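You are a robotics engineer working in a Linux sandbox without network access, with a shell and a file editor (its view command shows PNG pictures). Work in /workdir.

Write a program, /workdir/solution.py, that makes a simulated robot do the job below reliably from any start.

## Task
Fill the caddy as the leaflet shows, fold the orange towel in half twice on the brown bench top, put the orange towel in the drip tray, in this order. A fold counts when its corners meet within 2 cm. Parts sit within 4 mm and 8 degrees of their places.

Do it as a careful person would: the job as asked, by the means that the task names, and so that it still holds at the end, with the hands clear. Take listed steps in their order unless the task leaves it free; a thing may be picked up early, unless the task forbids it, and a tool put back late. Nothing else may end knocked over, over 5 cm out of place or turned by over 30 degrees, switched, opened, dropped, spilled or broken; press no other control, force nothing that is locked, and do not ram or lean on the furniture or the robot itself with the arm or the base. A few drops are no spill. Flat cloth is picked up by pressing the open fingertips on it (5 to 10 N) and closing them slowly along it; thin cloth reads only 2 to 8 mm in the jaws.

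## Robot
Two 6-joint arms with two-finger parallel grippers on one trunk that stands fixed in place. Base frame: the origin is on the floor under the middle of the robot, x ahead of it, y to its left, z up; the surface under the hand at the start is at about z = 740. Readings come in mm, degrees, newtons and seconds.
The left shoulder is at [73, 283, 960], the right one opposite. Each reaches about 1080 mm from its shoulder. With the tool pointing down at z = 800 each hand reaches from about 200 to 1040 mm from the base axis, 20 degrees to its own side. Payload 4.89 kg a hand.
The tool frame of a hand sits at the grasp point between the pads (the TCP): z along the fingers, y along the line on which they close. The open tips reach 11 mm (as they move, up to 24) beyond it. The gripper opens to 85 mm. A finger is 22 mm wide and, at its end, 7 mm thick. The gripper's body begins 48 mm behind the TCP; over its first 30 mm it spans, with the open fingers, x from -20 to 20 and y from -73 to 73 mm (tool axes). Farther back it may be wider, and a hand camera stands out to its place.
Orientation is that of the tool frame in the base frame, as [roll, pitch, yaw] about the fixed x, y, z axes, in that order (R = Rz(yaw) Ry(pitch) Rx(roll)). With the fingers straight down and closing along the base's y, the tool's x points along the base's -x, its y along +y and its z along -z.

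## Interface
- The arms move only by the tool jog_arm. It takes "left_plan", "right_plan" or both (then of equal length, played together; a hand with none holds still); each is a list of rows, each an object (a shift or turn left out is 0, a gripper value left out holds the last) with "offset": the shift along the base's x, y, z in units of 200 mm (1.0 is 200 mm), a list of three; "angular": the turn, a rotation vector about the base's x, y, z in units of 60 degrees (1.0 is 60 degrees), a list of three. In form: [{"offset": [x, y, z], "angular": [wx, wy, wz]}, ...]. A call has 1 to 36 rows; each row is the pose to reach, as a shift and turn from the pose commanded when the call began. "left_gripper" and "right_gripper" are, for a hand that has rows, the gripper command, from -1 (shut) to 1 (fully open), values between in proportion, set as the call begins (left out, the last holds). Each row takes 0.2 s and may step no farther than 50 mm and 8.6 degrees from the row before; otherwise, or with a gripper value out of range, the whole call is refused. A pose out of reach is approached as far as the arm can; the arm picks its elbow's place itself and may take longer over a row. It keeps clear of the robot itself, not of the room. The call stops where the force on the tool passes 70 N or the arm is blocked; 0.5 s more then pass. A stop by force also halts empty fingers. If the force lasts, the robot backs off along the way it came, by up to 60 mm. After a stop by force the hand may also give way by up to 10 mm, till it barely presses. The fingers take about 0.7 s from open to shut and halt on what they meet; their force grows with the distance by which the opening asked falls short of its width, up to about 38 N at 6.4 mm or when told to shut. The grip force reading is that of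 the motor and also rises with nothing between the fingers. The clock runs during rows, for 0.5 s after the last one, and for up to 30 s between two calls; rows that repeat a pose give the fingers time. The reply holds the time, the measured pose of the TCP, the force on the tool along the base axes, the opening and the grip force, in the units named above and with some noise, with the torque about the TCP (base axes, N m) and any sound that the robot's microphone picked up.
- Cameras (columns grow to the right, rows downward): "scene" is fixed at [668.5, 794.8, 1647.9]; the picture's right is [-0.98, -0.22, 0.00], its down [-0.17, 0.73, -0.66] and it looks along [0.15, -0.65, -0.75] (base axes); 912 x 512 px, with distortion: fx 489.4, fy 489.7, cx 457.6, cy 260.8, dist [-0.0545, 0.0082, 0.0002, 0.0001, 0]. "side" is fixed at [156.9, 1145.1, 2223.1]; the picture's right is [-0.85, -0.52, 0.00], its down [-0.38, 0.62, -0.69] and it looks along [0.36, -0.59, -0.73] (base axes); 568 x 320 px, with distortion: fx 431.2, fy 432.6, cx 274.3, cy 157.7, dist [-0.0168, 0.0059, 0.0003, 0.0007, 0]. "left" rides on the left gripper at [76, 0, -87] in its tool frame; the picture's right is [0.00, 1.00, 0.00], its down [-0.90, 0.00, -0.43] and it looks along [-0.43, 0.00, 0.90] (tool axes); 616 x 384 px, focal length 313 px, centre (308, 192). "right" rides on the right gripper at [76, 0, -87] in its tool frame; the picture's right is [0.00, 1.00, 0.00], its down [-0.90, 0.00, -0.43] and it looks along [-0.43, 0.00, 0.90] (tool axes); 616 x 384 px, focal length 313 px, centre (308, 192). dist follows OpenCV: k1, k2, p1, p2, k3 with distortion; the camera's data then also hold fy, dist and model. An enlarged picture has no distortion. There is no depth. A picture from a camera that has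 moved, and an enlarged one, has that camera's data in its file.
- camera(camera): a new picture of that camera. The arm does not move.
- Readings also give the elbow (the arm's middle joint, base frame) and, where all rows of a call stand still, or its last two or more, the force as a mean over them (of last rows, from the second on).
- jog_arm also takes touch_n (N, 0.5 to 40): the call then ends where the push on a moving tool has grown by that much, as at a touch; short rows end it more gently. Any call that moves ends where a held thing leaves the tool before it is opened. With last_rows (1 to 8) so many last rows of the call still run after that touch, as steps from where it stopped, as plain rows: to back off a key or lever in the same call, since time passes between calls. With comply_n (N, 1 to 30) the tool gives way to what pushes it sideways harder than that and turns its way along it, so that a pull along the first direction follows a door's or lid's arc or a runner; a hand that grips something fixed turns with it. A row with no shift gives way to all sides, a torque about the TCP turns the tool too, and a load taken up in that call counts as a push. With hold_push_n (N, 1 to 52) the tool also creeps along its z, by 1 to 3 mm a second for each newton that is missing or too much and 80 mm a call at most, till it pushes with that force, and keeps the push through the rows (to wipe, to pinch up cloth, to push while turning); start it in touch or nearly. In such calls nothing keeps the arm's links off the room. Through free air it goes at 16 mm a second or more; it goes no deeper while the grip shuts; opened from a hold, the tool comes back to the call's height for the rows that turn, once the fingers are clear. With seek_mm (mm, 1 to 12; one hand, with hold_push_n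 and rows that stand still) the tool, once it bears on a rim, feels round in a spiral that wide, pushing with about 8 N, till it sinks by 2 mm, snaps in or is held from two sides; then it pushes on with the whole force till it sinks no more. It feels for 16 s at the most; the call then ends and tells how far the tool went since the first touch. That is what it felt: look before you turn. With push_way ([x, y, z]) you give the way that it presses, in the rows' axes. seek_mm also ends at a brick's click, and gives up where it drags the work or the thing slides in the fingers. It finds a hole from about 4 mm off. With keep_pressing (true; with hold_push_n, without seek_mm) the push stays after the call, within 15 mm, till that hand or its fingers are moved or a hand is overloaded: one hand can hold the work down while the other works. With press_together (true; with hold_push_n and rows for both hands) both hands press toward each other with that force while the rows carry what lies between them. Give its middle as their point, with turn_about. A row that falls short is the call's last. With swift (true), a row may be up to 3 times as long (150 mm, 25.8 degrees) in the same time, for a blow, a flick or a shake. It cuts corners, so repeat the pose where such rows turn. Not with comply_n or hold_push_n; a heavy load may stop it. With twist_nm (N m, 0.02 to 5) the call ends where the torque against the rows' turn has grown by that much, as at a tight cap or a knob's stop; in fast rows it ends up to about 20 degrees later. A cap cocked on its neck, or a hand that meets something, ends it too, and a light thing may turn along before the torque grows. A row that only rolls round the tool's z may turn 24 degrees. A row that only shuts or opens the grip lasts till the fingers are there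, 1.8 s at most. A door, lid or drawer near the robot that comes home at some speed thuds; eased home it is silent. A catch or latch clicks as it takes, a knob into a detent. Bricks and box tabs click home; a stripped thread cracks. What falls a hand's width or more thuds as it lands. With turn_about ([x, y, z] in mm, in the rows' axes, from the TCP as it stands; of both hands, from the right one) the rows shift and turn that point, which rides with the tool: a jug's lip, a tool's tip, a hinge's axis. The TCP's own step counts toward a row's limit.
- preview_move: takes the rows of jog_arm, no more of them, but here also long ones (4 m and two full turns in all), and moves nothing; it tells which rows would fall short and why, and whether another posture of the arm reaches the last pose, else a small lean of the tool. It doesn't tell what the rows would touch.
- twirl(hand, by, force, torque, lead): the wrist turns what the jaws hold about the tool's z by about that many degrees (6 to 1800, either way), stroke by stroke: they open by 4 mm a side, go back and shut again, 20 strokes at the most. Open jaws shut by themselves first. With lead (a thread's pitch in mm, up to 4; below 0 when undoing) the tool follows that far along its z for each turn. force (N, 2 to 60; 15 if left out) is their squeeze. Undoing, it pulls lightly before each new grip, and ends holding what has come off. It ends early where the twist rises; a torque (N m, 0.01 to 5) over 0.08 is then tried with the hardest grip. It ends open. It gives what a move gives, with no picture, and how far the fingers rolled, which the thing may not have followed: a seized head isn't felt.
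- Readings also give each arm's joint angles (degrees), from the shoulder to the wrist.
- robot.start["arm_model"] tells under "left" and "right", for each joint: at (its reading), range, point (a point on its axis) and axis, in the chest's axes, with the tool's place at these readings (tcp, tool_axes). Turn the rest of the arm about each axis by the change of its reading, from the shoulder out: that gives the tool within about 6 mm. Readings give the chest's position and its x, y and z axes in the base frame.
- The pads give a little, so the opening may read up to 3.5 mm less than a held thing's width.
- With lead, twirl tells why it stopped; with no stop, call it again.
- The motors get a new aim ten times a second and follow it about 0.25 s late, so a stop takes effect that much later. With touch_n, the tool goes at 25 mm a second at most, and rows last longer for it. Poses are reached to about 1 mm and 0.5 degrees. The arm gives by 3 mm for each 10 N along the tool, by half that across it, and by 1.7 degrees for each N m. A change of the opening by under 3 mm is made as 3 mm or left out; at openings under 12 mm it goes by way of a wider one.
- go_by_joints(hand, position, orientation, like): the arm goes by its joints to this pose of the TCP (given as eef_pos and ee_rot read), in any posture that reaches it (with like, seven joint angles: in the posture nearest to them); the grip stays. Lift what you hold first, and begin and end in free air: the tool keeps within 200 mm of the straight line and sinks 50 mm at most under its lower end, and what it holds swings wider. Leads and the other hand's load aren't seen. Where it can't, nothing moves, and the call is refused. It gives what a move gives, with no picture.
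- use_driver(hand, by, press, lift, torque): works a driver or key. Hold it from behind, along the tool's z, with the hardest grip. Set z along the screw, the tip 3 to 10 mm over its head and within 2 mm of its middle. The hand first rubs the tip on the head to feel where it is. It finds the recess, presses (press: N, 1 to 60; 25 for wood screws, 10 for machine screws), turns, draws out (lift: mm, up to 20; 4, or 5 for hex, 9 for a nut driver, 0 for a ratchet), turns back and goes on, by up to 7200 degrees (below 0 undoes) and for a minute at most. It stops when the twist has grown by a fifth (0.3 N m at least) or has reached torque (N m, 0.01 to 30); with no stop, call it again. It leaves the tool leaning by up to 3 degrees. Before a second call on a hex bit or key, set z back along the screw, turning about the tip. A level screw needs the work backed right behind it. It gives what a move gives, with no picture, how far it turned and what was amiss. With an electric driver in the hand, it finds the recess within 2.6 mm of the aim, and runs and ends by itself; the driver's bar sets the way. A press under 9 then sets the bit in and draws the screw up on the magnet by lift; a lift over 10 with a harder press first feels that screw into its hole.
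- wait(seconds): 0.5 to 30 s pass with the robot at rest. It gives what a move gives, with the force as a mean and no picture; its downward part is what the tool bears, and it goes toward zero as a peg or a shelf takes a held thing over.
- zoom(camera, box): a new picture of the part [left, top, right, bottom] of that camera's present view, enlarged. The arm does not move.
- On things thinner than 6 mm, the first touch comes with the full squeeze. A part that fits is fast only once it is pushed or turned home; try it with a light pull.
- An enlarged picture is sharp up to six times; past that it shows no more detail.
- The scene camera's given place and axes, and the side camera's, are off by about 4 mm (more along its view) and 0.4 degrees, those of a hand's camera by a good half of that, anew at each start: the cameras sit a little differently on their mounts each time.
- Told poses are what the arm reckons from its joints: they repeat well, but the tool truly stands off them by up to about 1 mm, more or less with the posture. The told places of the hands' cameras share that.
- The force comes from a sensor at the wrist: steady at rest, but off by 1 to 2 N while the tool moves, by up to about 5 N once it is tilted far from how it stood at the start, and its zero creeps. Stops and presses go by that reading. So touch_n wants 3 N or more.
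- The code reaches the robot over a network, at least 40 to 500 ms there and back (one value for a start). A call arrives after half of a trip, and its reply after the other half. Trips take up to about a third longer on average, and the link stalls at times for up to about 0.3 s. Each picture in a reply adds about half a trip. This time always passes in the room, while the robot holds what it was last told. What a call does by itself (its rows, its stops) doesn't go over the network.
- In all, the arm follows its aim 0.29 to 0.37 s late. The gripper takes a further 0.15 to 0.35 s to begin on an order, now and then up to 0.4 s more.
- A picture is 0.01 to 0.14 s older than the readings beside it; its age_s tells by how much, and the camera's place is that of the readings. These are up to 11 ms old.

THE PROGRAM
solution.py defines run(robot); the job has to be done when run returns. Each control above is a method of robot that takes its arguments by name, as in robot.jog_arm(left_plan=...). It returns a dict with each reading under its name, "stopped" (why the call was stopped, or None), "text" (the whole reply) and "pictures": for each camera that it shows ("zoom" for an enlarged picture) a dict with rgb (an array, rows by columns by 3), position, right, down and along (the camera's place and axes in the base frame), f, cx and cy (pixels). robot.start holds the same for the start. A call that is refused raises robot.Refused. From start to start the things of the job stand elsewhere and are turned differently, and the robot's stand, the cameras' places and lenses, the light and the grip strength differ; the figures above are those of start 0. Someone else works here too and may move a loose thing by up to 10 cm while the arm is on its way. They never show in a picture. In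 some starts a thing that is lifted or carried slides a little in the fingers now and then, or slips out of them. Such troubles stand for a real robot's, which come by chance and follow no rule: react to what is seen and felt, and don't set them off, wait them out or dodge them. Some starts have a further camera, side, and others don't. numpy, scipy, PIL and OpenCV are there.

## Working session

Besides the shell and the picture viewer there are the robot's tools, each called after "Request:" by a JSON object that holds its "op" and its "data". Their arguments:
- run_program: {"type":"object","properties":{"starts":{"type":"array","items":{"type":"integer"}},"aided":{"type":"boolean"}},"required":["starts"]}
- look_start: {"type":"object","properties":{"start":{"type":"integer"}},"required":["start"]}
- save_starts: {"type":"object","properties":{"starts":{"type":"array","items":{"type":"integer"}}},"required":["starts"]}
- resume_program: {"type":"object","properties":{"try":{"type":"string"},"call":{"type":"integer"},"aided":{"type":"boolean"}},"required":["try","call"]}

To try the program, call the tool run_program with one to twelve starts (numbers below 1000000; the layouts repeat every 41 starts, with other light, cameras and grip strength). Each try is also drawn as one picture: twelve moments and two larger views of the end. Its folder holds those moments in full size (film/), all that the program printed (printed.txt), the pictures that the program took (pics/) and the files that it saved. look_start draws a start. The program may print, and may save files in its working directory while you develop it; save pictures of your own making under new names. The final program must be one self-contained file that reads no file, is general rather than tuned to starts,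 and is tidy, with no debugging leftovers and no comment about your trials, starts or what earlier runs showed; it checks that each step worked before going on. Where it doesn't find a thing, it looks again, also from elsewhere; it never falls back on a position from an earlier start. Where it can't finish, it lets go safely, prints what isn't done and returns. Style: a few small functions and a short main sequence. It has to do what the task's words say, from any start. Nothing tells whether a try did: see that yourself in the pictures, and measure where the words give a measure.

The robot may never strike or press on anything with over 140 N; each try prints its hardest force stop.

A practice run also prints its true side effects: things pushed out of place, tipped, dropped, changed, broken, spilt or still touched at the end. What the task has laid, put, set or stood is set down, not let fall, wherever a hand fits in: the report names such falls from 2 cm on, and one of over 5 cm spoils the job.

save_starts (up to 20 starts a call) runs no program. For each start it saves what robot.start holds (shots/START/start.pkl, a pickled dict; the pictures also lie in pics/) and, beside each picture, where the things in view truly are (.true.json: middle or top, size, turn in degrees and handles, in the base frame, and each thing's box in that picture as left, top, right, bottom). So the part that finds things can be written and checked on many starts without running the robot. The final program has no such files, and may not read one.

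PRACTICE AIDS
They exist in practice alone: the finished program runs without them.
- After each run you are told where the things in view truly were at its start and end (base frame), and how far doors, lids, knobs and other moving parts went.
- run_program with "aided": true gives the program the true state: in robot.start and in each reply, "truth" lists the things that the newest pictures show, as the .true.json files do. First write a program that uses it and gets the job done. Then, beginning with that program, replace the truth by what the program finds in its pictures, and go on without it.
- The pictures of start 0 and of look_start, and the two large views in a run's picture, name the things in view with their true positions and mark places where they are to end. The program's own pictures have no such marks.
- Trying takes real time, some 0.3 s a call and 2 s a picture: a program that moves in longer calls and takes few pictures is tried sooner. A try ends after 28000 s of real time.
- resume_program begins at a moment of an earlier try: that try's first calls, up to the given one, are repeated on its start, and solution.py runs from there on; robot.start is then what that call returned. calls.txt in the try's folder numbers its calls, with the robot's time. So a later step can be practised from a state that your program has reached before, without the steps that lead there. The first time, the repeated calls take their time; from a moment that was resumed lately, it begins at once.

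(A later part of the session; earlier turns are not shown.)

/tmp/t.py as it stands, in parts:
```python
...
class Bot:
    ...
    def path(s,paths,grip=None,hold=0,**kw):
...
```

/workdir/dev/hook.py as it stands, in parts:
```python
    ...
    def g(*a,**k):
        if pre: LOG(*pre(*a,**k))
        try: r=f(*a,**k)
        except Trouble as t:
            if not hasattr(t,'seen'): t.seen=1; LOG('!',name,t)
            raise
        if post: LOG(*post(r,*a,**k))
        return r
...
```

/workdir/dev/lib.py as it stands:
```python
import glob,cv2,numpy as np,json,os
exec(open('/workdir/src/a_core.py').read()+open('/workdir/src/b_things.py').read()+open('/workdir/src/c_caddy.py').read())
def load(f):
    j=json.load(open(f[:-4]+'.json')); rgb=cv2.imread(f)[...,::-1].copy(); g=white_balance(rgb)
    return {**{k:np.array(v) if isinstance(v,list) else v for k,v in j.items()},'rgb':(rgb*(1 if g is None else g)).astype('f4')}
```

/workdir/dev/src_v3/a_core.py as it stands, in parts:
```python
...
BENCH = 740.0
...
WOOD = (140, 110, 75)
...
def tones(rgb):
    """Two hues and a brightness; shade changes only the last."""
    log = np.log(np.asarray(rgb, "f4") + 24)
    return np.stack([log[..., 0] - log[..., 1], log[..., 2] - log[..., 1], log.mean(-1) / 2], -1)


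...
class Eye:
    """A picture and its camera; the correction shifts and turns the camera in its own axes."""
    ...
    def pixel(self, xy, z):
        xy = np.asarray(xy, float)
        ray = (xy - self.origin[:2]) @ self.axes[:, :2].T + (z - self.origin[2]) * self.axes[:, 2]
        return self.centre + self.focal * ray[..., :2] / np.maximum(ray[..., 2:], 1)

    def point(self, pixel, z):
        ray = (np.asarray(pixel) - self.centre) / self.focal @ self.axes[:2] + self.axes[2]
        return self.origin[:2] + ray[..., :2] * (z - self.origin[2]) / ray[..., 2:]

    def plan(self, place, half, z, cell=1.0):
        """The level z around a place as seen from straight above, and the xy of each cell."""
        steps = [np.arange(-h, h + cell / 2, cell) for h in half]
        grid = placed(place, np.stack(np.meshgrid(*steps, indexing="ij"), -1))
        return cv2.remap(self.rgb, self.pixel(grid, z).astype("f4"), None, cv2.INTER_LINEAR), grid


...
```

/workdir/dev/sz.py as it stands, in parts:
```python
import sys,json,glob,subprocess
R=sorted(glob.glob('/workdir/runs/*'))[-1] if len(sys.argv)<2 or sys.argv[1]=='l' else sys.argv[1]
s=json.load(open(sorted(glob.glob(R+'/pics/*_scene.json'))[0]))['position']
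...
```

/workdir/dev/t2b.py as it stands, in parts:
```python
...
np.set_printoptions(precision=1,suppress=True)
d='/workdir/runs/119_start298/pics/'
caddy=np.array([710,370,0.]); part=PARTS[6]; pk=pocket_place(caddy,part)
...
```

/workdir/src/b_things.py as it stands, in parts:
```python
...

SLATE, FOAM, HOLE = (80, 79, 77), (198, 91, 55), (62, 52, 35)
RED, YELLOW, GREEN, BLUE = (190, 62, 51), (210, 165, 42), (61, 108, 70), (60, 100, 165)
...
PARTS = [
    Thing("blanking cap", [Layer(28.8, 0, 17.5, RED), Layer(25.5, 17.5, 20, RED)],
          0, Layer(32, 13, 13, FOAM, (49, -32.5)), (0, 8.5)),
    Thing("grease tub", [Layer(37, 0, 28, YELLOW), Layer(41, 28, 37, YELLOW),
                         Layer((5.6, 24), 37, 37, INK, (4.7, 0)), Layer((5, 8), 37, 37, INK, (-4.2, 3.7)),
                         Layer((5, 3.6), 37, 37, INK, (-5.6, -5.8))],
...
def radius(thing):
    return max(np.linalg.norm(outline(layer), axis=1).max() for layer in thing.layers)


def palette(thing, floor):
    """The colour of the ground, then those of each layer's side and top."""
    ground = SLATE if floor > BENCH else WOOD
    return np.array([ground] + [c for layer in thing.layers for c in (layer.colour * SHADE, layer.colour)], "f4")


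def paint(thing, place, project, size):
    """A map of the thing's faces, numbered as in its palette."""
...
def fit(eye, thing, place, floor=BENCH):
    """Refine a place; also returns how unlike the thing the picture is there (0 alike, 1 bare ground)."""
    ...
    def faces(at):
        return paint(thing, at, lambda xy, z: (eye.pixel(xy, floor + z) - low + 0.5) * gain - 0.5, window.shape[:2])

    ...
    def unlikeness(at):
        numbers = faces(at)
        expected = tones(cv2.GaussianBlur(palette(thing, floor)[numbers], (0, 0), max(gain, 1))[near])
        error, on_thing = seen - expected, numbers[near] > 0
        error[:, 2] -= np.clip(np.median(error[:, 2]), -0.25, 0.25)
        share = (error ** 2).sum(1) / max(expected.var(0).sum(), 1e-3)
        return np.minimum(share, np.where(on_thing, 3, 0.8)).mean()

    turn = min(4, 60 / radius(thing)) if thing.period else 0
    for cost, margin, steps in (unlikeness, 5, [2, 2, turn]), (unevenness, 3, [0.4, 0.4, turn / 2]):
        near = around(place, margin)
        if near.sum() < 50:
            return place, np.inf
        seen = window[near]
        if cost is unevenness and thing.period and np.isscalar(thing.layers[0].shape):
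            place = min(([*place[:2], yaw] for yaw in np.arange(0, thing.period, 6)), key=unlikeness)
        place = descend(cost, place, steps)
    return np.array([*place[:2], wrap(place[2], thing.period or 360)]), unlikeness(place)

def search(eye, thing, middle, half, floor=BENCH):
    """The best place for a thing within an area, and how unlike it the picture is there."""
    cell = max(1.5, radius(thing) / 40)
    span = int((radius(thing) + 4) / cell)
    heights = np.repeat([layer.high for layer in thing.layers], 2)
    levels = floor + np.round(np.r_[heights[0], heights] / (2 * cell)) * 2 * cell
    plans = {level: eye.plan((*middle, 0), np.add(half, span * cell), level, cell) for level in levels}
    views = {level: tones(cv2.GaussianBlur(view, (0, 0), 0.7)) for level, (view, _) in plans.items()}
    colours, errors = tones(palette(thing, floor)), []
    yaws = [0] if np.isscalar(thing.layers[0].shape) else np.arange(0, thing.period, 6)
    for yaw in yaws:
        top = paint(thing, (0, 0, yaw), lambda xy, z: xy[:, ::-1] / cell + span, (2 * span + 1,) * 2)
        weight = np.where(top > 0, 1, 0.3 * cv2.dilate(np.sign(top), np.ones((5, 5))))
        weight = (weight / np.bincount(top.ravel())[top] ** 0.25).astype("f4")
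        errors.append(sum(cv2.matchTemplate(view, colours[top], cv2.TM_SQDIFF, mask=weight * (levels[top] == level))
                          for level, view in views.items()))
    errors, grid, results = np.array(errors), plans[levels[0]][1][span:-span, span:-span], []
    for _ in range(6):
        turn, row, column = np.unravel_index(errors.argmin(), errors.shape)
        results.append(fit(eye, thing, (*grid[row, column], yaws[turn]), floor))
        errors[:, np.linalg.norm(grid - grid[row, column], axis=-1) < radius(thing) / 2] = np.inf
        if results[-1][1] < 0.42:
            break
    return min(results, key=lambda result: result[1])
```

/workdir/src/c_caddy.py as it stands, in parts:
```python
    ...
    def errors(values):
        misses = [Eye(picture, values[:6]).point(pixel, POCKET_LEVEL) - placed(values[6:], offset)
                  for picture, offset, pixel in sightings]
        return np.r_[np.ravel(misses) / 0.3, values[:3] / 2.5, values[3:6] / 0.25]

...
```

```bash
cd /workdir; python3 - <<'F'
import glob
for d in sorted(glob.glob('runs/121_*')):
    L=open(d+'/log.txt').read().split('\n'); print(d); cur=[]
    for l in L:
        if l.startswith('====='): cur=[' '.join(l.split()[2:])]
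        elif l.startswith('felt'): cur.append(l[5:])
        elif l.startswith('grasp'): cur.append('g'+l[6:])
        elif l.startswith('    #'): cur.append('{'+l[6:75]+'}')
        elif l.startswith('!'): cur.append(l)
        elif l.startswith('STATE'):
            cur.append('=>'+l.split('m9')[1])
            if len(cur)>5 or l.split()[3]=='0': print('  ',*cur)
F
```

```text
runs/121_start293
   cap 21 g[0.19 0 29 45 8.5] 4.7 5.0 5.7 5.7 -0.27 => 1 [-2.2 -0.60] T0
   filter 117 g[-34 5 25 41 23] 5.7 5.7 6.3 6.2 0.43 => 1 [-0.80 -1.1] T0
   181 g[3.0 0 25 41 9.0] 5.7 5.9 5.9 5.9 -0.11 => 1 [-0.30 -1.2] T0
   bearing 243 g[-30 0 47 63 7.0] {274 stopped in row 27 (left hand): the held thing left the tool; the } => 0 [5.6 91] T0
   bearing 280 g[-45 0 47 63 7.0] {321 stopped in row 6 (left hand): the held thing left the tool; the c} => 0 [5.8 84] T0
   bearing 327 g[-45 0 47 63 7.0] 2.5 2.6 2.9 6.1 2.2 3.4 2.2 7.1 3.8 7.6 4.4 6.9 3.8 4.2 1.5 => 1 [0.30 -2.3] T0
   catch 446 g[90 0 26 42 10.0] 6.5 6.6 0.46 => 1 [-0.50 -2.9] T0
   reel 548 g[-45 0 55 71 8.0] 3.2 3.0 3.7 7.0 3.4 3.5 3.4 7.4 4.2 8.0 4.4 7.9 4.1 4.3 3.4 3.4 => 0 [240 99] T0
   reel 656 g[-45 0 55 71 8.0] 3.8 3.9 4.6 4.3 3.8 4.9 -1.3 => 1 [0.80 -2.0] T0
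runs/121_start298
   tub 56 g[-30 0 41 57 19.0] 2.0 6.7 6.8 6.8 1.9 7.1 2.0 7.9 7.6 8.0 7.8 7.9 7.8 7.7 6.7 1.8 => 0 [114 140] T0
   brush 368 g[-90 0 16 32 7.5] 2.8 9.1 7.6 => 0 [1.7 -1.0] T0
   brush 419 g[90 0 16 32 7.5] 0.32 => 0 [194 194] T0
runs/121_start311
   cap 20 g[0.14 0 29 45 8.5] 6.5 6.4 5.9 6.2 0.33 => 1 [-2.3 -0.30] T0
   filter 113 g[-38 5 25 41 23] 6.2 5.8 6.2 6.3 0.33 => 1 [-2.5 -0.60] T0
   174 g[-8.9 0 25 41 9.0] 6.5 6.4 6.4 6.4 0.49 => 1 [-0.70 -0.90] T0
   bearing 235 g[-45 0 47 63 7.0] 2.7 7.0 3.9 6.9 2.8 3.8 1.7 => 1 [1.2 -0.90] T0
   brush 349 g[0 0 40 56 7.5] 6.2 5.9 6.3 6.3 -0.10 => 1 [-0.50 -1.2] T0
   reel 409 g[-44 0 55 71 8.0] 5.2 6.1 4.0 7.1 3.0 6.5 2.2 7.2 5.0 7.3 5.2 7.3 4.6 5.0 6.1 2.2 => 0 [249 -3.4] T0
   reel 510 g[-45 0 55 71 8.0] 5.5 5.5 6.3 5.3 5.4 6.1 0.13 => 1 [0.60 -1.2] T0
runs/121_start328
   130 g[-10.3 0 25 41 9.0] 17.8 => 0 [0.70 1.2] T12
   165 g[-32 0 25 41 9.0] g[-7.4 0 25 41 9.0] 0.09 => 0 [247 112] T0
```

```bash
cd /workdir && for s in 293 311 298 328; do echo == $s; grep "calibrate" runs/121_start$s/log.txt; grep "^caddy" runs/121_start$s/log.txt | head -3| tr '\n' ' '; echo;  awk '/=====/{n=$3} /^inspect/{printf "%s %s %s; ", n,$2,$3}' runs/121_start$s/log.txt; echo; done; grep -h "^calibrate" runs/11[4-8]*/log.txt runs/120*/log.txt | cut -c1-70 | sort | uniq | head -40
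```

```text
== 293
calibrate True [0.22 -0.78 -3.5 0.22 0.23 -0.21]
caddy [711 372 0.29] caddy [710 371 -0.19] caddy [710 371 -0.29] 
cap [855 267; cap [758 339; tub [858 525; tub [757 405; filter [953 242; filter [758 470; 181 [937 536; 181 [680 405; bearing [844 359; bearing [687 563; bearing [686 555; bearing [681 469; catch [960 321; catch [757 272; brush [898 369; brush [682 272; reel [919 439; reel [921 440; reel [681 339; 
== 311
calibrate True [-1.3 0.65 -2.1 0.07 0.17 -0.18]
caddy [709 373 0.10] caddy [710 371 -0.14] caddy [710 371 -0.10] 
cap [850 260; cap [758 340; tub [862 507; tub [757 405; filter [961 248; filter [758 470; 174 [940 508; 174 [680 405; bearing [839 349; bearing [682 469; catch [910 254; catch [756 272; brush [832 436; brush [679 275; reel [928 336; reel [930 338; reel [681 340; 
== 298
calibrate True [0.92 0.28 -5.8 0.33 -0.07 -0.57]
caddy [708 368 -0.05] caddy [709 371 -0.10] caddy [709 371 -0.57] 
cap [852 268; cap [757 338; tub [873 542; tub [872 542; tub [759 403; filter [927 250; filter [758 468; 242 [930 488; 242 [680 403; bearing [837 348; bearing [679 468; catch [995 236; catch [758 273; brush [873 468; brush [680 273; brush [873 467; brush [680 273; reel [984 372; reel [679 338; 
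== 328
calibrate True [-0.29 0.71 -2.0 -0.10 -0.14 -0.09]
caddy [710 369 -0.14] caddy [709 369 0.14] caddy [709 369 0.00] 
cap [893 255; cap [758 337; tub [856 494; tub [758 402; filter [948 212; filter [758 467; 130 [926 514; 165 [680 403; 165 [679 403; 208 [926 514; 208 [680 402; bearing [873 339; bearing [680 467; catch [957 271; catch [758 273; brush [933 343; brush [679 273; reel [983 447; reel [679 338; 
calibrate True [-0.01 0.24 -0.18 0.26 -0.11 0.04]
calibrate True [-0.01 3.3 -5.1 0.02 0.05 0.34]
calibrate True [-0.02 1.4 -4.1 -0.03 -0.09 0.05]
calibrate True [-0.42 1.4 -9.4 -0.23 -0.67 0.62]
calibrate True [-0.44 0.63 6.3 0.19 -0.32 -0.12]
calibrate True [-0.56 2.0 -0.18 -0.11 -0.20 0.07]
calibrate True [-0.59 -0.14 -3.8 -0.09 -0.03 -0.28]
calibrate True [-0.66 0.75 -4.9 -0.02 0.01 -0.17]
calibrate True [-0.78 1.7 -2.6 -0.10 -0.12 -0.08]
calibrate True [-0.90 2.2 1.9 0.01 -0.11 -0.14]
calibrate True [-0.98 2.1 5.3 -0.03 -0.22 0.13]
calibrate True [-1.1 0.30 -2.0 0.15 -0.19 -0.00]
calibrate True [-1.1 3.8 1.4 0.02 -0.38 -0.13]
calibrate True [-1.3 -0.49 -3.8 0.00 -0.12 -0.00]
calibrate True [-1.3 0.20 -2.1 0.17 -0.23 0.09]
calibrate True [-1.3 1.1 -2.0 -0.13 -0.31 0.15]
calibrate True [-1.4 0.48 -2.1 0.12 -0.23 0.07]
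calibrate True [-1.4 0.86 1.1 0.05 -0.59 -0.14]
calibrate True [-1.4 2.1 -5.8 0.01 -0.04 -0.03]
calibrate True [-1.7 2.0 -5.6 -0.00 -0.03 -0.19]
calibrate True [-1.7 2.9 2.4 -0.19 -0.24 -0.48]
calibrate True [-2.5 -0.87 0.56 0.03 -0.14 0.15]
calibrate True [-2.5 -1.2 0.30 0.07 -0.13 0.16]
calibrate True [0.09 -2.0 0.76 0.17 -0.12 0.64]
calibrate True [0.12 -1.8 0.70 0.15 -0.13 0.73]
calibrate True [0.12 0.95 -2.6 -0.11 0.10 -0.21]
calibrate True [0.17 -0.57 0.66 -0.09 0.13 -0.15]
calibrate True [0.17 0.80 -4.0 0.07 -0.06 0.02]
calibrate True [0.18 1.8 1.5 0.00 -0.00 0.15]
calibrate True [0.19 1.2 -2.8 -0.16 0.11 -0.17]
calibrate True [0.19 1.6 -0.91 0.10 0.06 -0.02]
calibrate True [0.37 -1.8 0.54 0.15 -0.08 0.65]
calibrate True [0.37 2.5 1.3 -0.16 0.01 -0.12]
calibrate True [0.39 1.5 1.2 0.05 0.04 0.05]
calibrate True [0.54 1.5 1.3 0.05 0.05 0.19]
calibrate True [0.57 2.6 0.58 -0.16 0.05 -0.14]
calibrate True [0.71 0.40 2.8 0.01 0.03 0.15]
calibrate True [1.2 0.38 2.6 0.09 -0.09 0.19]
calibrate True [1.2 0.54 2.8 0.06 -0.09 0.25]
calibrate True [1.4 0.72 2.9 0.03 -0.06 0.27]
```

```bash
cd /workdir && cat dev/t_survey.py; cat dev/t_reg.py | head -40; P=runs/120_start330; grep -n "===== motor brush" $P/log.txt | head -3; awk '$2>1128 && $2<1222 && $4!="jog_arm"' $P/calls.txt | tr '\n' ';'; ls $P/pics/*.png | xargs -n1 basename | awk -F_ '$1>560 && $1<640' | tr '\n' ' '
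```

```text
exec(open('/workdir/dev/pics.py').read())
import time
for run in sys.argv[1:]:
    fs=[f for f in sorted(glob.glob(run+'/pics/*_zoom.png')) if json.load(open(f[:-4]+'.json'))['position'][2]>1100]; tr=truth(int(run.split('start')[-1])); t0=time.time()
    out=[]; e=Eye(load(fs[0]),corr(run)); e2=Eye(load(fs[-1]),corr(run))
    for P in PARTS:
        t=tr[P.name]; T=np.array([*t['centre'][:2],t['yaw']+90]); p,u=search(e,P,(940,370),(170,250)); p2,u2=search(e2,P,(940,370),(170,250))
        s=f"{P.name.split()[-1][:4]} {u:.2f}/{u2:.2f}"+('' if np.hypot(*(p-T)[:2])<5 else '!!')
        c=closeups(run,P.name)
        if c:
            p,u=search(c[0][1],P,T[:2]+2,(12,12)); s+=f" c{u:.2f}"+(f"({wrap(p[2]-T[2],P.period):.0f})" if P.period else '')
        out.append(s)
    f=sorted(glob.glob(run+'/pics/*_left.png')); cs=[search(Eye(load(f[i]),corr(run)),caddy_with(PARTS[:k]),(730,370),(110,130)) for i,k in((1,0),(-1,8))]
    print(run[-7:],' | '.join(out),*[f"{p.round().astype(int)}{u:.2f}" for p,u in cs],f'{time.time()-t0:.0f}s')
exec(open('/workdir/dev/lib.py').read())
import sys,time,re
from multiprocessing import Pool
def truth(s):
    f=glob.glob(f'/workdir/shots/{s%41}/pics/*scene*.true.json')
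    j=json.load(open(f[0])); j=j if isinstance(j,list) else j['things']; return {t['name']:t for t in j}
def one(run):
    cv2.setNumThreads(1); t0=time.time()
    Z=sorted(glob.glob(run+'/pics/*_zoom.png')); J=[json.load(open(f[:-4]+'.json')) for f in Z]
    f=[f for f,j in zip(Z,J) if j['position'][2]>1100][0]
    e=Eye(load(f)); T=truth(int(run.split('start')[-1])); out=[]
    for p in PARTS:
        if p.name not in T: continue
        pl,u=search(e,p,(940,370),(170,250)); out.append('%.2f'%u+('!!' if np.hypot(*(pl[:2]-T[p.name]['centre'][:2]))>7 else ''))
    t1=time.time()
    L=sorted(glob.glob(run+'/pics/*_left.png'))
    for i,k in (1,0),(6,1),(-1,8 if '095' in run else 7):
        pl,u=search(Eye(load(L[i])),caddy_with(PARTS[:k]),(730,370),(110,130)); out.append('c%.2f'%u+('!!' if np.abs(pl-(710,370,0)).max()>8 else ''))
    return run[5:],*out,'%.0fs %.0fs'%(t1-t0,time.time()-t1)
if __name__=='__main__':
    for r in Pool(2).map(one,sorted(glob.glob('runs/03[67]_*')+glob.glob('runs/095_*'))): print(*r)
332:===== motor brush 1094
342:===== motor brush 1131
351:===== motor brush 1222
512 1131.3 s camera;514 1137.6 s zoom;516 1147.6 s zoom;518 1154.5 s zoom;520 1163.7 s zoom;522 1173.8 s zoom;524 1181.6 s zoom;526 1190.2 s zoom;528 1199.5 s zoom;530 1202.7 s zoom;532 1210.3 s zoom;533 1218.7 s camera;561_left.png 564_zoom.png 566_zoom.png 568_zoom.png 570_zoom.png 572_zoom.png 574_zoom.png 576_zoom.png 579_zoom.png 581_zoom.png 583_zoom.png 584_left.png 586_left.png 588_zoom.png 590_zoom.png 592_zoom.png 594_zoom.png 596_zoom.png 599_zoom.png 601_zoom.png 603_zoom.png 605_zoom.png 607_zoom.png 609_zoom.png 610_left.png 612_left.png 614_zoom.png 616_zoom.png 619_zoom.png 621_zoom.png 623_zoom.png 625_zoom.png 627_zoom.png 629_zoom.png 631_zoom.png 632_left.png 634_left.png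 636_zoom.png 639_zoom.png 
```

```bash
cd /workdir && python3 - <<'F'
p='src/b_things.py'; s=open(p).read()
s=s.replace('''def palette(thing, floor):
    """The colour of the ground, then those of each layer's side and top."""
    ground = SLATE if floor > BENCH else WOOD
''','''def palette(thing, ground):
    """The colour of the ground, then those of each layer's side and top."""
''')
s=s.replace("palette(thing, floor)[numbers]","palette(thing, ground)[numbers]").replace("tones(palette(thing, floor))","tones(palette(thing, SLATE if floor > BENCH else WOOD))")
s=s.replace("share = (error ** 2).sum(1) / max(expected.var(0).sum(), 1e-3)","share = (error ** 2).sum(1) / max(min(expected.var(0).sum(), 2 * seen.var(0).sum()), 1e-3)")
s=s.replace('''    turn = min(4, 60 / radius(thing)) if thing.period else 0
''','''    surround = window[faces(place) == 0]
    ground = min((WOOD, SLATE, CLOTH), key=lambda colour: np.abs(surround - tones(colour)).sum())
    turn = min(4, 60 / radius(thing)) if thing.period else 0
''')
s=s.replace("SLATE, FOAM, HOLE = (80, 79, 77), (198, 91, 55), (62, 52, 35)","SLATE, FOAM, HOLE, CLOTH = (80, 79, 77), (198, 91, 55), (62, 52, 35), (200, 90, 45)")
open(p,'w').write(s)
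F
cat > dev/t5.py <<'F'
import sys
SRC=sys.argv[1]
exec(open('/workdir/dev/lib.py').read().replace('/workdir/src','/workdir/'+SRC))
import time
from multiprocessing import Pool
cv2.setNumThreads(1)
caddy=np.array([710,370,0.])
def middle_of(eye): return eye.origin
C=[('120_start330',n,m,(684,212)) for n,m in ((568,(710,370)),(570,(900,170)),(574,(720,170)))]+[('120_start335',n,m,(889,463)) for n,m in ((577,(940,370)),(584,(900,540)))]+[('119_start298',200,(710,370),(681,272)),('119_start298',198,(940,370),None),('120_start330',564,(940,370),None)]
def one(c):
    run,n,m,T=c; eye=Eye(load(f'/workdir/runs/{run}/pics/{n}_zoom.png')); t=time.time()
    p,u=search(eye,PARTS[6],m,(170,250))
    return run,n,eye.origin.round(),'found',p.round(),round(u,2),'true',None if T is None else round(fit(eye,PARTS[6],(*T,0))[1],2),T,'%.0fs'%(time.time()-t)
for r in Pool(2).map(one,C): print(*r)
e=Eye(load('/workdir/runs/120_start330/pics/574_zoom.png')); print(np.median(e.plan((720,50,0),(20,20),745)[0],axis=(0,1)))
F
export OMP_NUM_THREADS=1 OPENBLAS_NUM_THREADS=1; python3 dev/t5.py dev/src_v3; python3 dev/t5.py src
```

```text
120_start330 568 [ 603.  370. 1170.] found [898. 553.  49.] 0.67 true 0.76 (684, 212) 6s
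120_start330 570 [ 740.  170. 1162.] found [1068.  176.   12.] 0.84 true inf (684, 212) 7s
120_start330 574 [ 611.  170. 1171.] found [685. 210.  -2.] 0.76 true 0.78 (684, 212) 6s
120_start335 577 [ 756.  369. 1156.] found [1022.  240.   13.] 0.93 true 1.02 (889, 463) 7s
120_start335 584 [ 740.  540. 1161.] found [880. 466. -76.] 0.82 true 1.09 (889, 463) 7s
119_start298 200 [ 600.  370. 1170.] found [887. 546.  55.] 0.61 true 0.88 (681, 272) 6s
119_start298 198 [ 755.  369. 1156.] found [1018.  444.   -2.] 0.86 true None None 6s
120_start330 564 [ 756.  370. 1156.] found [1073.  183.    9.] 0.91 true None None 6s
[194.4266    92.64251   47.428505]
120_start330 568 [ 603.  370. 1170.] found [899. 552.  51.] 0.69 true 0.76 (684, 212) 6s
120_start330 570 [ 740.  170. 1162.] found [1073.  228.    6.] 1.17 true inf (684, 212) 8s
120_start330 574 [ 611.  170. 1171.] found [685. 210.  -2.] 0.76 true 0.78 (684, 212) 6s
120_start335 577 [ 756.  369. 1156.] found [986. 375.  13.] 1.23 true 1.73 (889, 463) 9s
120_start335 584 [ 740.  540. 1161.] found [987. 454. -19.] 0.92 true 1.09 (889, 463) 7s
119_start298 200 [ 600.  370. 1170.] found [681. 269.   1.] 0.41 true 0.41 (681, 272) 4s
119_start298 198 [ 755.  369. 1156.] found [1054.  262.   31.] 0.99 true None None 6s
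120_start330 564 [ 756.  370. 1156.] found [1073.  248.    2.] 1.15 true None None 8s
[194.4266    92.64251   47.428505]
```

```bash
cd /workdir && cat > dev/t6.py <<'F'
exec(open('/workdir/dev/lib.py').read())
C=[('120_start330',568,(684,212,-3)),('120_start330',574,(684,212,-3)),('120_start330',568,(899,552,51)),('120_start335',577,(889,463,-15)),('120_start335',584,(889,463,-15)),('120_start335',584,(987,454,-19))]
ims=[]
for run,n,T in C:
    eye=Eye(load(f'/workdir/runs/{run}/pics/{n}_zoom.png')); p,u=fit(eye,PARTS[6],T); print(run,n,p.round(1),u)
    c=eye.pixel(np.array(T[:2],float),755).astype(int); pad=cv2.copyMakeBorder(eye.rgb,60,60,60,60,0)
    m=palette(PARTS[6],WOOD)[paint(PARTS[6],p,lambda xy,z:eye.pixel(xy,740+z),eye.rgb.shape[:2])]; m=cv2.copyMakeBorder(m,60,60,60,60,0)
    ims.append(np.vstack([cv2.resize(a[c[1]+20:c[1]+100,c[0]+20:c[0]+100],None,fx=3.3,fy=3.3,interpolation=0) for a in (pad,m)]))
cv2.imwrite('/workdir/v/a.png',np.hstack(ims).clip(0,255).astype('u1')[...,::-1])
F
python3 dev/t6.py
```

```text
120_start330 568 [6.860e+02 2.124e+02 5.000e-01] 0.7638899196987041
120_start330 574 [685.  210.2  -0.9] 0.7543338895660794
120_start330 568 [898.  556.6  47.5] 0.688759453937408
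120_start335 577 [881.2 466.8 -19.9] 1.2399878765477754
120_start335 584 [893.7 449.9  -2.8] 1.239962051071518
120_start335 584 [976.7 455.4 -16.9] 1.8158478520728771
```

View /workdir/v/a.png

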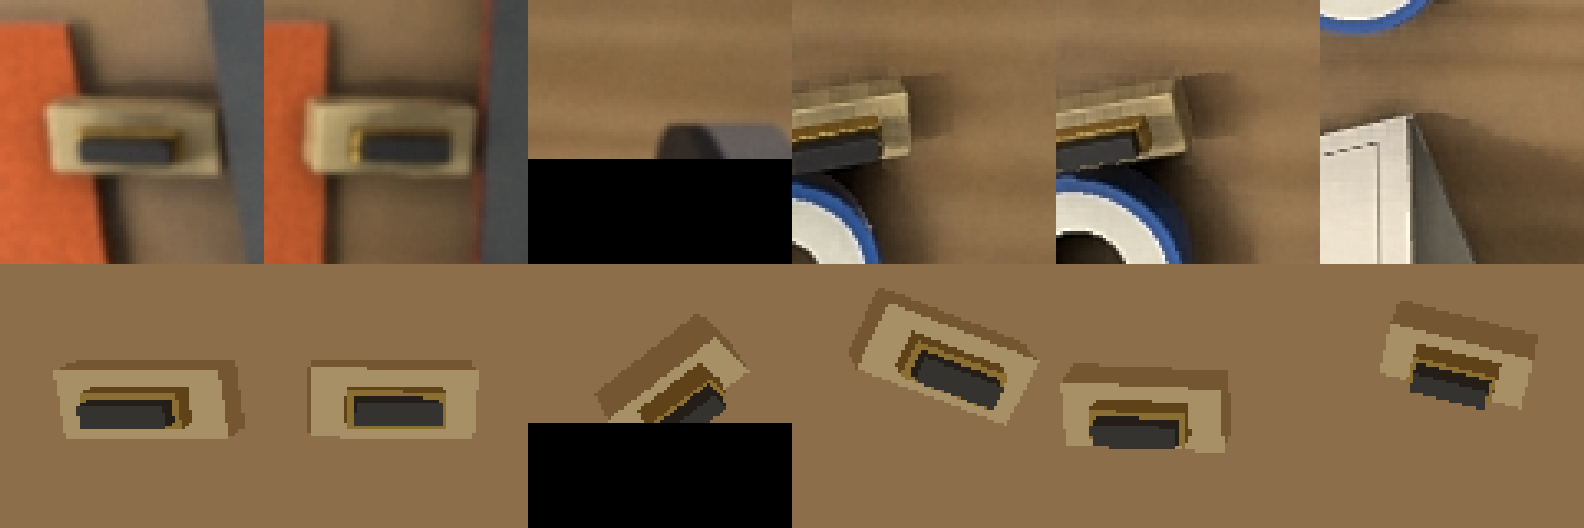

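```bash
cd /workdir && sed -i 's/(889,463)/(893,436)/' dev/t5.py && sed -i "s/def one(c):/def crop(p):\n    p['rgb']=p['rgb'][:350]; return p\ndef one(c):/; s/eye=Eye(load(f'\/workdir\/runs\/{run}\/pics\/{n}_zoom.png')); t=/eye=Eye(crop(load(f'\/workdir\/runs\/{run}\/pics\/{n}_zoom.png'))); t=/" dev/t5.py && export OMP_NUM_THREADS=1 OPENBLAS_NUM_THREADS=1; python3 dev/t5.py src; cat > dev/t7.py <<'F'
exec(open('/workdir/dev/lib.py').read())
_fit=fit
def fit(*a):
    r=_fit(*a); print('   cand',np.round(a[2]),r[0].round(),round(r[1],2)); return r
for n,m in (577,(940,370)),(584,(900,540)):
    p=load(f'/workdir/runs/120_start335/pics/{n}_zoom.png'); p['rgb']=p['rgb'][:350]; print(n); search(Eye(p),PARTS[6],m,(170,250))
F
python3 dev/t7.py
```

```text
120_start330 568 [ 603.  370. 1170.] found [686. 212.   0.] 0.79 true 0.76 (684, 212) 6s
120_start330 570 [ 740.  170. 1162.] found [1081.  339.    5.] 1.07 true inf (684, 212) 8s
120_start330 574 [ 611.  170. 1171.] found [685. 210.  -2.] 0.76 true 0.78 (684, 212) 6s
120_start335 577 [ 756.  369. 1156.] found [986. 375.  13.] 1.23 true 0.41 (893, 436) 8s
120_start335 584 [ 740.  540. 1161.] found [987. 454. -19.] 0.92 true 0.65 (893, 436) 7s
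119_start298 200 [ 600.  370. 1170.] found [681. 269.   1.] 0.41 true 0.41 (681, 272) 4s
119_start298 198 [ 755.  369. 1156.] found [1054.  262.   31.] 0.99 true None None 7s
120_start330 564 [ 756.  370. 1156.] found [1073.  248.    2.] 1.15 true None None 7s
[194.4266    92.64251   47.428505]
577
   cand [1040.  170.   12.] [1021.  170.   17.] 2.52
   cand [1020.  242.   12.] [1019.  238.   44.] 1.55
   cand [1016.  262.   12.] [1026.  248.   15.] 1.28
   cand [1037.  182.   12.] [1018.  179.   42.] 2.23
   cand [986. 375.  12.] [986. 375.  13.] 1.23
   cand [1034.  194.   12.] [1015.  194.   27.] 2.5
584
   cand [976. 455. 162.] [987. 454. -19.] 0.92
   cand [972. 444. 168.] [978. 435.   1.] 0.97
   cand [876. 467. 138.] [876. 468. -48.] 1.32
   cand [982. 464. 138.] [998. 461. -43.] 1.47
   cand [982. 395.  12.] [973. 393.  29.] 2.2
   cand [998. 332.  12.] [980. 332.  38.] 2.45
```

```bash
cd /workdir && python3 - <<'F'
p='src/b_things.py'; s=open(p).read()
old=s[s.index("    errors, grid, results = np.array(errors)"):]
new='''    errors, grid, best = np.array(errors), plans[levels[0]][1][span:-span, span:-span], (None, np.inf)
    for good_enough in np.linspace(0.42, 0.58, 6).tolist() + [0.58] * 18:
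        turn, row, column = np.unravel_index(errors.argmin(), errors.shape)
        best = min(fit(eye, thing, (*grid[row, column], yaws[turn]), floor), best, key=lambda result: result[1])
        errors[:, np.linalg.norm(grid - grid[row, column], axis=-1) < radius(thing) * 0.8] = np.inf
        if best[1] < good_enough or np.isinf(errors).all():
            break
    return best
'''
s=s.replace(old,new); open(p,'w').write(s)
F
export OMP_NUM_THREADS=1 OPENBLAS_NUM_THREADS=1; time python3 dev/t7.py
```

```text
577
   cand [1040.  170.   12.] [1021.  170.   17.] 2.52
   cand [1020.  242.   12.] [1019.  238.   44.] 1.55
   cand [1016.  262.   12.] [1026.  248.   15.] 1.28
   cand [986. 375.  12.] [986. 375.  13.] 1.23
   cand [1036.  189.   12.] [1023.  187.   33.] 2.42
   cand [982. 393.  12.] [981. 396.  15.] 1.17
   cand [1054.  120.   12.] [1030.  114.   38.] 2.11
   cand [878. 459. 114.] [877. 458. -68.] 1.19
   cand [1001.  320.   12.] [1001.  320.    9.] 1.19
   cand [890. 405.  12.] [901. 411.  26.] 0.95
   cand [875. 428.  12.] [888. 436.  11.] 0.7
   cand [1007.  296.   12.] [1017.  291.   40.] 0.95
   cand [1031.  207.   12.] [1014.  204.   23.] 2.56
   cand [1044.  152.   18.] [1031.  151.   51.] 2.29
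   cand [988. 357.  42.] [983. 357.  74.] 0.93
   cand [974. 435. 168.] [983. 426.  12.] 1.01
   cand [996. 338.  12.] [996. 337.  13.] 1.26
   cand [977. 411.  12.] [973. 385.   1.] 2.44
   cand [1026.  225.   12.] [1029.  236.   34.] 1.17
   cand [1007.  278.   42.] [1005.  291.   52.] 1.08
   cand [983. 321.  48.] [981. 318.  79.] 2.05
   cand [869. 444.  24.] [887. 439.  11.] 0.77
   cand [1007.  620.  132.] [1008.  591.  -16.] 2.33
   cand [977. 280.  48.] [977. 256.  47.] 2.65
584
   cand [976. 455. 162.] [987. 454. -19.] 0.92
   cand [876. 467. 138.] [876. 468. -48.] 1.32
   cand [982. 395.  12.] [973. 393.  29.] 2.2
   cand [998. 332.  12.] [980. 332.  38.] 2.45
   cand [972. 437.  12.] [980. 435.  12.] 0.97
   cand [870. 450.  18.] [885. 452.  49.] 1.12
   cand [1008.  299.   12.] [996. 293.  19.] 2.48
   cand [986. 376.  12.] [968. 377.  27.] 2.56
   cand [985. 470. 138.] [1001.  467.  -52.] 1.53
   cand [978. 413.  12.] [976. 415.  11.] 1.21
   cand [1057.  672.    6.] [1071.  665.   -4.] 2.49
   cand [991. 486. 138.] [1015.  486.  -24.] 1.66
   cand [1057.  648.  174.] [1089.  649.   -9.] 1.0
   cand [982. 358.  42.] [982. 376.  52.] 1.22
   cand [1021.  546.  138.] [1045.  543.  -28.] 2.29
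   cand [1040.  596.  168.] [1072.  592.  -31.] 2.04
   cand [870. 432.  42.] [870. 411.  57.] 2.4
   cand [998. 503. 138.] [1022.  501.  -31.] 1.92
   cand [998. 314.  12.] [972. 314.  12.] 2.36
   cand [1030.  562.  138.] [1044.  560.  -87.] 1.97
   cand [1057.  630.  174.] [1091.  630.  174.] inf
   cand [888. 442.   6.] [888. 441.  10.] 0.51
real	0m30.757s
user	0m30.551s
sys	0m0.188s
```

```bash
cd /workdir && ls shots | tr '\n' ' '; ls -d runs/0[3-9]*/pics runs/1[0-2]*/pics | wc -l; cat > dev/t8.py <<'F'
exec(open('/workdir/dev/lib.py').read())
import sys,time,pickle
from multiprocessing import Pool
cv2.setNumThreads(1)
def truth(s):
    f=glob.glob(f'/workdir/shots/{s%41}/pics/*scene*.true.json')
    if not f: return None
    j=json.load(open(f[0])); j=j if isinstance(j,list) else j['things']; return {t['name']:t for t in j}
def old(eye,thing,middle,half,floor=BENCH):
    cell = max(1.5, radius(thing) / 40)
    span = int((radius(thing) + 4) / cell)
    heights = np.repeat([layer.high for layer in thing.layers], 2)
    levels = floor + np.round(np.r_[heights[0], heights] / (2 * cell)) * 2 * cell
    plans = {level: eye.plan((*middle, 0), np.add(half, span * cell), level, cell) for level in levels}
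    views = {level: tones(cv2.GaussianBlur(view, (0, 0), 0.7)) for level, (view, _) in plans.items()}
    colours, errors = tones(palette(thing, WOOD)), []
    yaws = [0] if np.isscalar(thing.layers[0].shape) else np.arange(0, thing.period, 6)
    for yaw in yaws:
        top = paint(thing, (0, 0, yaw), lambda xy, z: xy[:, ::-1] / cell + span, (2 * span + 1,) * 2)
        weight = np.where(top > 0, 1, 0.3 * cv2.dilate(np.sign(top), np.ones((5, 5))))
        weight = (weight / np.bincount(top.ravel())[top] ** 0.25).astype("f4")
        errors.append(sum(cv2.matchTemplate(view, colours[top], cv2.TM_SQDIFF, mask=weight * (levels[top] == level)) for level, view in views.items()))
    errors=np.array(errors); grid=plans[levels[0]][1][span:-span, span:-span]
    return errors.min(0).ravel(), np.c_[grid.reshape(-1,2), np.array(yaws)[errors.argmin(0).ravel()]]
def new(eye,thing,middle,half,floor=BENCH,side=0.5,ring=0.3,ex=0.25,tile=60):
    height=max(l.high for l in thing.layers); cell=max(1.5,radius(thing)/40); span=int((radius(thing)+height/2+4)/cell); level=floor+height/2
    colours=tones(palette(thing,WOOD)); yaws=[0] if np.isscalar(thing.layers[0].shape) else np.arange(0,thing.period,6)
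    counts=np.ceil(np.divide(half,max(tile,radius(thing)))); E=[];Q=[]
    for spot in product(*[m+h*(2*np.arange(n)+1-n)/n for m,h,n in zip(middle,half,counts)]):
        view,grid=eye.plan((*spot,0),half/counts+span*cell,level,cell); view=tones(cv2.GaussianBlur(view,(0,0),0.7)); errors=[]
        for yaw in yaws:
            f=paint(thing,(*spot,yaw),lambda xy,z:(eye.point(eye.pixel(xy,floor+z),level)-spot)[:,::-1]/cell+span,(2*span+1,)*2)
            w=np.where(f>0,np.where(f%2,side,1),ring*cv2.dilate(np.sign(f),np.ones((5,5))))/np.bincount(f.ravel())[f]**ex
            errors.append(cv2.matchTemplate(view,tones(cv2.GaussianBlur(palette(thing,WOOD)[f],(0,0),0.9)),cv2.TM_SQDIFF,mask=(w/np.linalg.norm(w)).astype('f4')))
        errors=np.array(errors); g=grid[span:-span,span:-span]
        E.append(errors.min(0).ravel()); Q.append(np.c_[g.reshape(-1,2),np.array(yaws)[errors.argmin(0).ravel()]])
    return np.concatenate(E),np.vstack(Q)
def rank(E,Q,T,thing):
    E=E.copy(); near=np.linalg.norm(Q[:,:2]-T,axis=1); ratio=E[near<8].min()/E[near>25].min()
    for i in range(30):
        q=Q[E.argmin()]
        if np.hypot(*(q[:2]-T))<9: return i,ratio
        E[np.linalg.norm(Q[:,:2]-q[:2],axis=1)<radius(thing)/2]=np.inf
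    return 30,ratio
def cases():
    out=[]; seen=set()
    for run in sorted(glob.glob('/workdir/runs/*')):
        s=int(run.split('start')[-1]); n=int(os.path.basename(run)[:3])
        if n<36 or s in seen or truth(s) is None: continue
        for f in sorted(glob.glob(run+'/pics/*_zoom.png'))[:3]:
            j=json.load(open(f[:-4]+'.json'))
            if np.abs(np.array(j['position'])-(756,370,1156)).max()<8: out.append((f,(940,370),{k:v['centre'][:2] for k,v in truth(s).items() if 'centre' in v})); seen.add(s); break
    out+=[('/workdir/runs/120_start335/pics/577_zoom.png',(940,370),{'motor brush':(893,436)}),('/workdir/runs/120_start335/pics/584_zoom.png',(900,540),{'motor brush':(893,436)}),('/workdir/runs/120_start330/pics/568_zoom.png',(710,370),{'motor brush':(684,212)})]
    return out
V=eval(sys.argv[1]); PS=eval(sys.argv[2])
def one(c):
    f,m,T=c; eye=Eye(load(f)); out={}
    for k in PS:
        p=PARTS[k]
        if p.name in T:
            for i,v in enumerate(V):
                t=time.time(); out[k,i]=(*rank(*(old(eye,p,m,(170,250)) if v is None else new(eye,p,m,(170,250),**v)),np.array(T[p.name]),p),time.time()-t)
    return out
C=cases(); print(len(C)); R=Pool(2).map(one,C)
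for k in PS:
    for i,v in enumerate(V):
        r=np.array([x[k,i] for x in R if (k,i) in x]); print(PARTS[k].name,v,'ranks>0',[int(x) for x in r[:,0] if x],'ratio med %.2f max %.2f'%(np.median(r[:,1]),r[:,1].max()),'last',r[-3:,1].round(2),'t %.1f'%r[:,2].mean())
F
export OMP_NUM_THREADS=1 OPENBLAS_NUM_THREADS=1; time timeout 550 python3 dev/t8.py "[None,{},dict(side=0.25),dict(ring=0.15,side=0.25)]" "[6]"
```

```text
0 1 10 11 12 13 14 15 16 17 18 19 2 20 21 22 23 24 25 26 27 28 29 3 4 5 6 7 8 9 274
51
motor brush None ranks>0 [30, 30] ratio med 0.67 max 1.21 last [1.21 1.13 0.8 ] t 3.6
motor brush {} ranks>0 [1] ratio med 0.31 max 1.02 last [0.59 0.53 1.02] t 3.2
motor brush {'side': 0.25} ranks>0 [] ratio med 0.28 max 0.79 last [0.46 0.5  0.79] t 3.2
motor brush {'ring': 0.15, 'side': 0.25} ranks>0 [] ratio med 0.28 max 0.77 last [0.43 0.46 0.77] t 3.2
real	6m5.656s
user	11m6.009s
sys	0m1.658s
```

```bash
cd /workdir && export OMP_NUM_THREADS=1 OPENBLAS_NUM_THREADS=1; time timeout 570 python3 dev/t8.py "[None,dict(side=0.25)]" "[0,1,2,3,4,5,7]"
```

```text
51
blanking cap None ranks>0 [] ratio med 0.23 max 0.37 last [0.37 0.25 0.29] t 0.1
blanking cap {'side': 0.25} ranks>0 [1] ratio med 0.13 max 0.26 last [0.26 0.14 0.16] t 0.1
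grease tub None ranks>0 [] ratio med 0.26 max 0.38 last [0.21 0.35 0.31] t 0.2
grease tub {'side': 0.25} ranks>0 [2, 3] ratio med 0.13 max 0.25 last [0.1  0.22 0.19] t 0.2
mains filter None ranks>0 [1, 2] ratio med 0.74 max 1.02 last [0.75 0.75 0.77] t 0.1
mains filter {'side': 0.25} ranks>0 [30, 1, 1, 2, 1, 3, 30, 4] ratio med 0.66 max 1.72 last [0.56 0.57 0.66] t 0.2
thermostat None ranks>0 [] ratio med 0.51 max 0.56 last [0.49 0.51 0.49] t 0.2
thermostat {'side': 0.25} ranks>0 [] ratio med 0.23 max 0.29 last [0.26 0.21 0.17] t 0.1
sealed bearing None ranks>0 [] ratio med 0.37 max 0.43 last [0.37 0.4  0.34] t 0.1
sealed bearing {'side': 0.25} ranks>0 [] ratio med 0.24 max 0.29 last [0.29 0.26 0.21] t 0.1
door catch None ranks>0 [] ratio med 0.53 max 0.64 last [0.6  0.62 0.55] t 2.5
door catch {'side': 0.25} ranks>0 [] ratio med 0.21 max 0.33 last [0.21 0.26 0.21] t 3.3
tape reel None ranks>0 [] ratio med 0.28 max 0.33 last [0.28 0.33 0.27] t 0.1
tape reel {'side': 0.25} ranks>0 [] ratio med 0.15 max 0.20 last [0.17 0.19 0.12] t 0.1
real	3m22.614s
user	5m59.591s
sys	0m1.025s
```

```bash
cd /workdir && sed -i 's/ex=0.25,tile=60):/ex=0.25,tile=60,lv=0.5,bl=0.9):/; s/level=floor+height\/2/level=floor+height*lv/; s/span=int((radius(thing)+height\/2+4)\/cell)/span=int((radius(thing)+height*max(lv,0.5)*0.8+4)\/cell)/; s/(0,0),0.9))/(0,0),bl))/' dev/t8.py && export OMP_NUM_THREADS=1 OPENBLAS_NUM_THREADS=1; time timeout 570 python3 dev/t8.py "[None,dict(side=0.25),dict(side=0.25,lv=0.85),dict(side=0.25,lv=0.85,ring=0.5),dict(side=0.25,lv=0.85,ring=0.7),dict(side=0.25,lv=0.85,ring=0.15),dict(side=0.25,lv=0.85,ex=0.1),dict(side=0.25,lv=0.85,bl=1.3,ring=0.5)]" "[0,1,2]"
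```

```text
51
blanking cap None ranks>0 [] ratio med 0.23 max 0.37 last [0.37 0.25 0.29] t 0.1
blanking cap {'side': 0.25} ranks>0 [1] ratio med 0.13 max 0.26 last [0.26 0.14 0.17] t 0.1
blanking cap {'side': 0.25, 'lv': 0.85} ranks>0 [] ratio med 0.13 max 0.27 last [0.27 0.14 0.17] t 0.1
blanking cap {'side': 0.25, 'lv': 0.85, 'ring': 0.5} ranks>0 [] ratio med 0.14 max 0.27 last [0.27 0.14 0.17] t 0.1
blanking cap {'side': 0.25, 'lv': 0.85, 'ring': 0.7} ranks>0 [] ratio med 0.14 max 0.27 last [0.27 0.14 0.17] t 0.1
blanking cap {'side': 0.25, 'lv': 0.85, 'ring': 0.15} ranks>0 [] ratio med 0.13 max 0.27 last [0.27 0.13 0.17] t 0.1
blanking cap {'side': 0.25, 'lv': 0.85, 'ex': 0.1} ranks>0 [] ratio med 0.12 max 0.27 last [0.27 0.12 0.17] t 0.1
blanking cap {'side': 0.25, 'lv': 0.85, 'bl': 1.3, 'ring': 0.5} ranks>0 [] ratio med 0.12 max 0.25 last [0.25 0.12 0.16] t 0.1
grease tub None ranks>0 [] ratio med 0.26 max 0.38 last [0.21 0.35 0.31] t 0.2
grease tub {'side': 0.25} ranks>0 [2, 3] ratio med 0.13 max 0.25 last [0.1  0.22 0.19] t 0.1
grease tub {'side': 0.25, 'lv': 0.85} ranks>0 [] ratio med 0.14 max 0.25 last [0.1  0.19 0.19] t 0.2
grease tub {'side': 0.25, 'lv': 0.85, 'ring': 0.5} ranks>0 [] ratio med 0.14 max 0.25 last [0.1  0.19 0.19] t 0.2
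grease tub {'side': 0.25, 'lv': 0.85, 'ring': 0.7} ranks>0 [] ratio med 0.14 max 0.25 last [0.1  0.19 0.19] t 0.2
grease tub {'side': 0.25, 'lv': 0.85, 'ring': 0.15} ranks>0 [] ratio med 0.14 max 0.25 last [0.1  0.19 0.19] t 0.2
grease tub {'side': 0.25, 'lv': 0.85, 'ex': 0.1} ranks>0 [] ratio med 0.10 max 0.18 last [0.08 0.15 0.14] t 0.2
grease tub {'side': 0.25, 'lv': 0.85, 'bl': 1.3, 'ring': 0.5} ranks>0 [] ratio med 0.12 max 0.22 last [0.09 0.15 0.16] t 0.2
mains filter None ranks>0 [1, 2] ratio med 0.74 max 1.02 last [0.75 0.75 0.77] t 0.1
mains filter {'side': 0.25} ranks>0 [30, 1, 1, 2, 1, 3, 30, 4] ratio med 0.66 max 1.71 last [0.56 0.56 0.66] t 0.1
mains filter {'side': 0.25, 'lv': 0.85} ranks>0 [2] ratio med 0.66 max 1.08 last [0.55 0.66 0.69] t 0.2
mains filter {'side': 0.25, 'lv': 0.85, 'ring': 0.5} ranks>0 [3] ratio med 0.66 max 1.06 last [0.53 0.64 0.68] t 0.2
mains filter {'side': 0.25, 'lv': 0.85, 'ring': 0.7} ranks>0 [3] ratio med 0.64 max 1.04 last [0.51 0.61 0.68] t 0.2
mains filter {'side': 0.25, 'lv': 0.85, 'ring': 0.15} ranks>0 [2] ratio med 0.67 max 1.09 last [0.55 0.67 0.69] t 0.2
mains filter {'side': 0.25, 'lv': 0.85, 'ex': 0.1} ranks>0 [] ratio med 0.59 max 0.96 last [0.5  0.5  0.81] t 0.2
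mains filter {'side': 0.25, 'lv': 0.85, 'bl': 1.3, 'ring': 0.5} ranks>0 [2, 13, 3, 2, 1, 5] ratio med 0.71 max 1.13 last [0.52 0.63 0.82] t 0.2
real	1m38.831s
user	3m1.653s
sys	0m0.581s
```

```bash
cd /workdir && python3 - <<'F'
p='src/b_things.py'; s=open(p).read()
old=s[s.index("def search(eye"):]
new='''def rough_matches(eye, thing, middle, half, floor):
    """Rows of (x, y, yaw, error) over a small area, from sliding a drawing of the thing across it."""
    cell, level = max(1.5, radius(thing) / 40), floor + thing.layers[0].high
    span = int((radius(thing) + 0.7 * thing.layers[0].high + 10) / cell)
    view, grid = eye.plan((*middle, 0), half + span * cell, level, cell)
    view, colours = tones(cv2.GaussianBlur(view, (0, 0), 0.7)), palette(thing, SLATE if floor > BENCH else WOOD)

    def project(xy, z):
        return (eye.point(eye.pixel(xy, floor + z), level) - middle)[:, ::-1] / cell + span

    errors = []
    for yaw in [0] if np.isscalar(thing.layers[0].shape) else range(0, thing.period, 6):
        faces = paint(thing, (*middle, yaw), project, (2 * span + 1,) * 2)
        weight = np.where((faces > 0) & (faces % 2 == 0), 1, 0.3 * cv2.dilate(np.sign(faces), np.ones((5, 5))))
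        drawing, mask = tones(cv2.GaussianBlur(colours[faces], (0, 0), 0.9)), weight / np.linalg.norm(weight)
        errors.append(cv2.matchTemplate(view, drawing, cv2.TM_SQDIFF, mask=mask.astype("f4")))
    return np.dstack([grid[span:-span, span:-span], 6 * np.argmin(errors, 0), np.min(errors, 0)]).reshape(-1, 4)


def search(eye, thing, middle, half, floor=BENCH):
    """The best place for a thing within an area, and how unlike it the picture is there."""
    counts = np.ceil(np.divide(half, max(60, radius(thing))))
    tiles = product(*[m + h * (2 * np.arange(n) + 1 - n) / n for m, h, n in zip(middle, half, counts)])
    rough, results = np.vstack([rough_matches(eye, thing, tile, half / counts, floor) for tile in tiles]), []
    while len(rough) and len(results) < 6 and all(unlike > 0.48 for _, unlike in results):
        place = rough[rough[:, 3].argmin(), :3]
        results.append(fit(eye, thing, place, floor))
        rough = rough[np.linalg.norm(rough[:, :2] - place[:2], axis=1) > radius(thing) / 2]
    return min(results, key=lambda result: result[1])
'''
s=s.replace(old,new); open(p,'w').write(s)
p='dev/t8.py'; s=open(p).read()
s=s.replace("def rank(","""def cur(eye,thing,middle,half,floor=BENCH):
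    counts = np.ceil(np.divide(half, max(60, radius(thing))))
    tiles = product(*[m + h * (2 * np.arange(n) + 1 - n) / n for m, h, n in zip(middle, half, counts)])
    r=np.vstack([rough_matches(eye, thing, tile, half / counts, floor) for tile in tiles]); return r[:,3],r[:,:3]
def rank(""").replace("old(eye,p,m,(170,250)) if v is None","cur(eye,p,m,(170,250)) if v is None")
open(p,'w').write(s)
F
export OMP_NUM_THREADS=1 OPENBLAS_NUM_THREADS=1; time timeout 570 python3 dev/t8.py "[None]" "range(8)"
```

```text
51
blanking cap None ranks>0 [] ratio med 0.12 max 0.28 last [0.28 0.12 0.17] t 0.1
grease tub None ranks>0 [] ratio med 0.09 max 0.14 last [0.08 0.13 0.11] t 0.2
mains filter None ranks>0 [] ratio med 0.49 max 0.95 last [0.44 0.37 0.86] t 0.2
thermostat None ranks>0 [2] ratio med 0.13 max 0.19 last [0.18 0.12 0.12] t 0.1
sealed bearing None ranks>0 [] ratio med 0.21 max 0.25 last [0.22 0.25 0.19] t 0.2
door catch None ranks>0 [] ratio med 0.19 max 0.32 last [0.17 0.19 0.22] t 4.0
motor brush None ranks>0 [27] ratio med 0.35 max 1.13 last [0.66 0.79 1.13] t 3.4
tape reel None ranks>0 [] ratio med 0.16 max 0.20 last [0.19 0.2  0.14] t 0.2
real	3m52.645s
user	6m53.494s
sys	0m0.264s
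```

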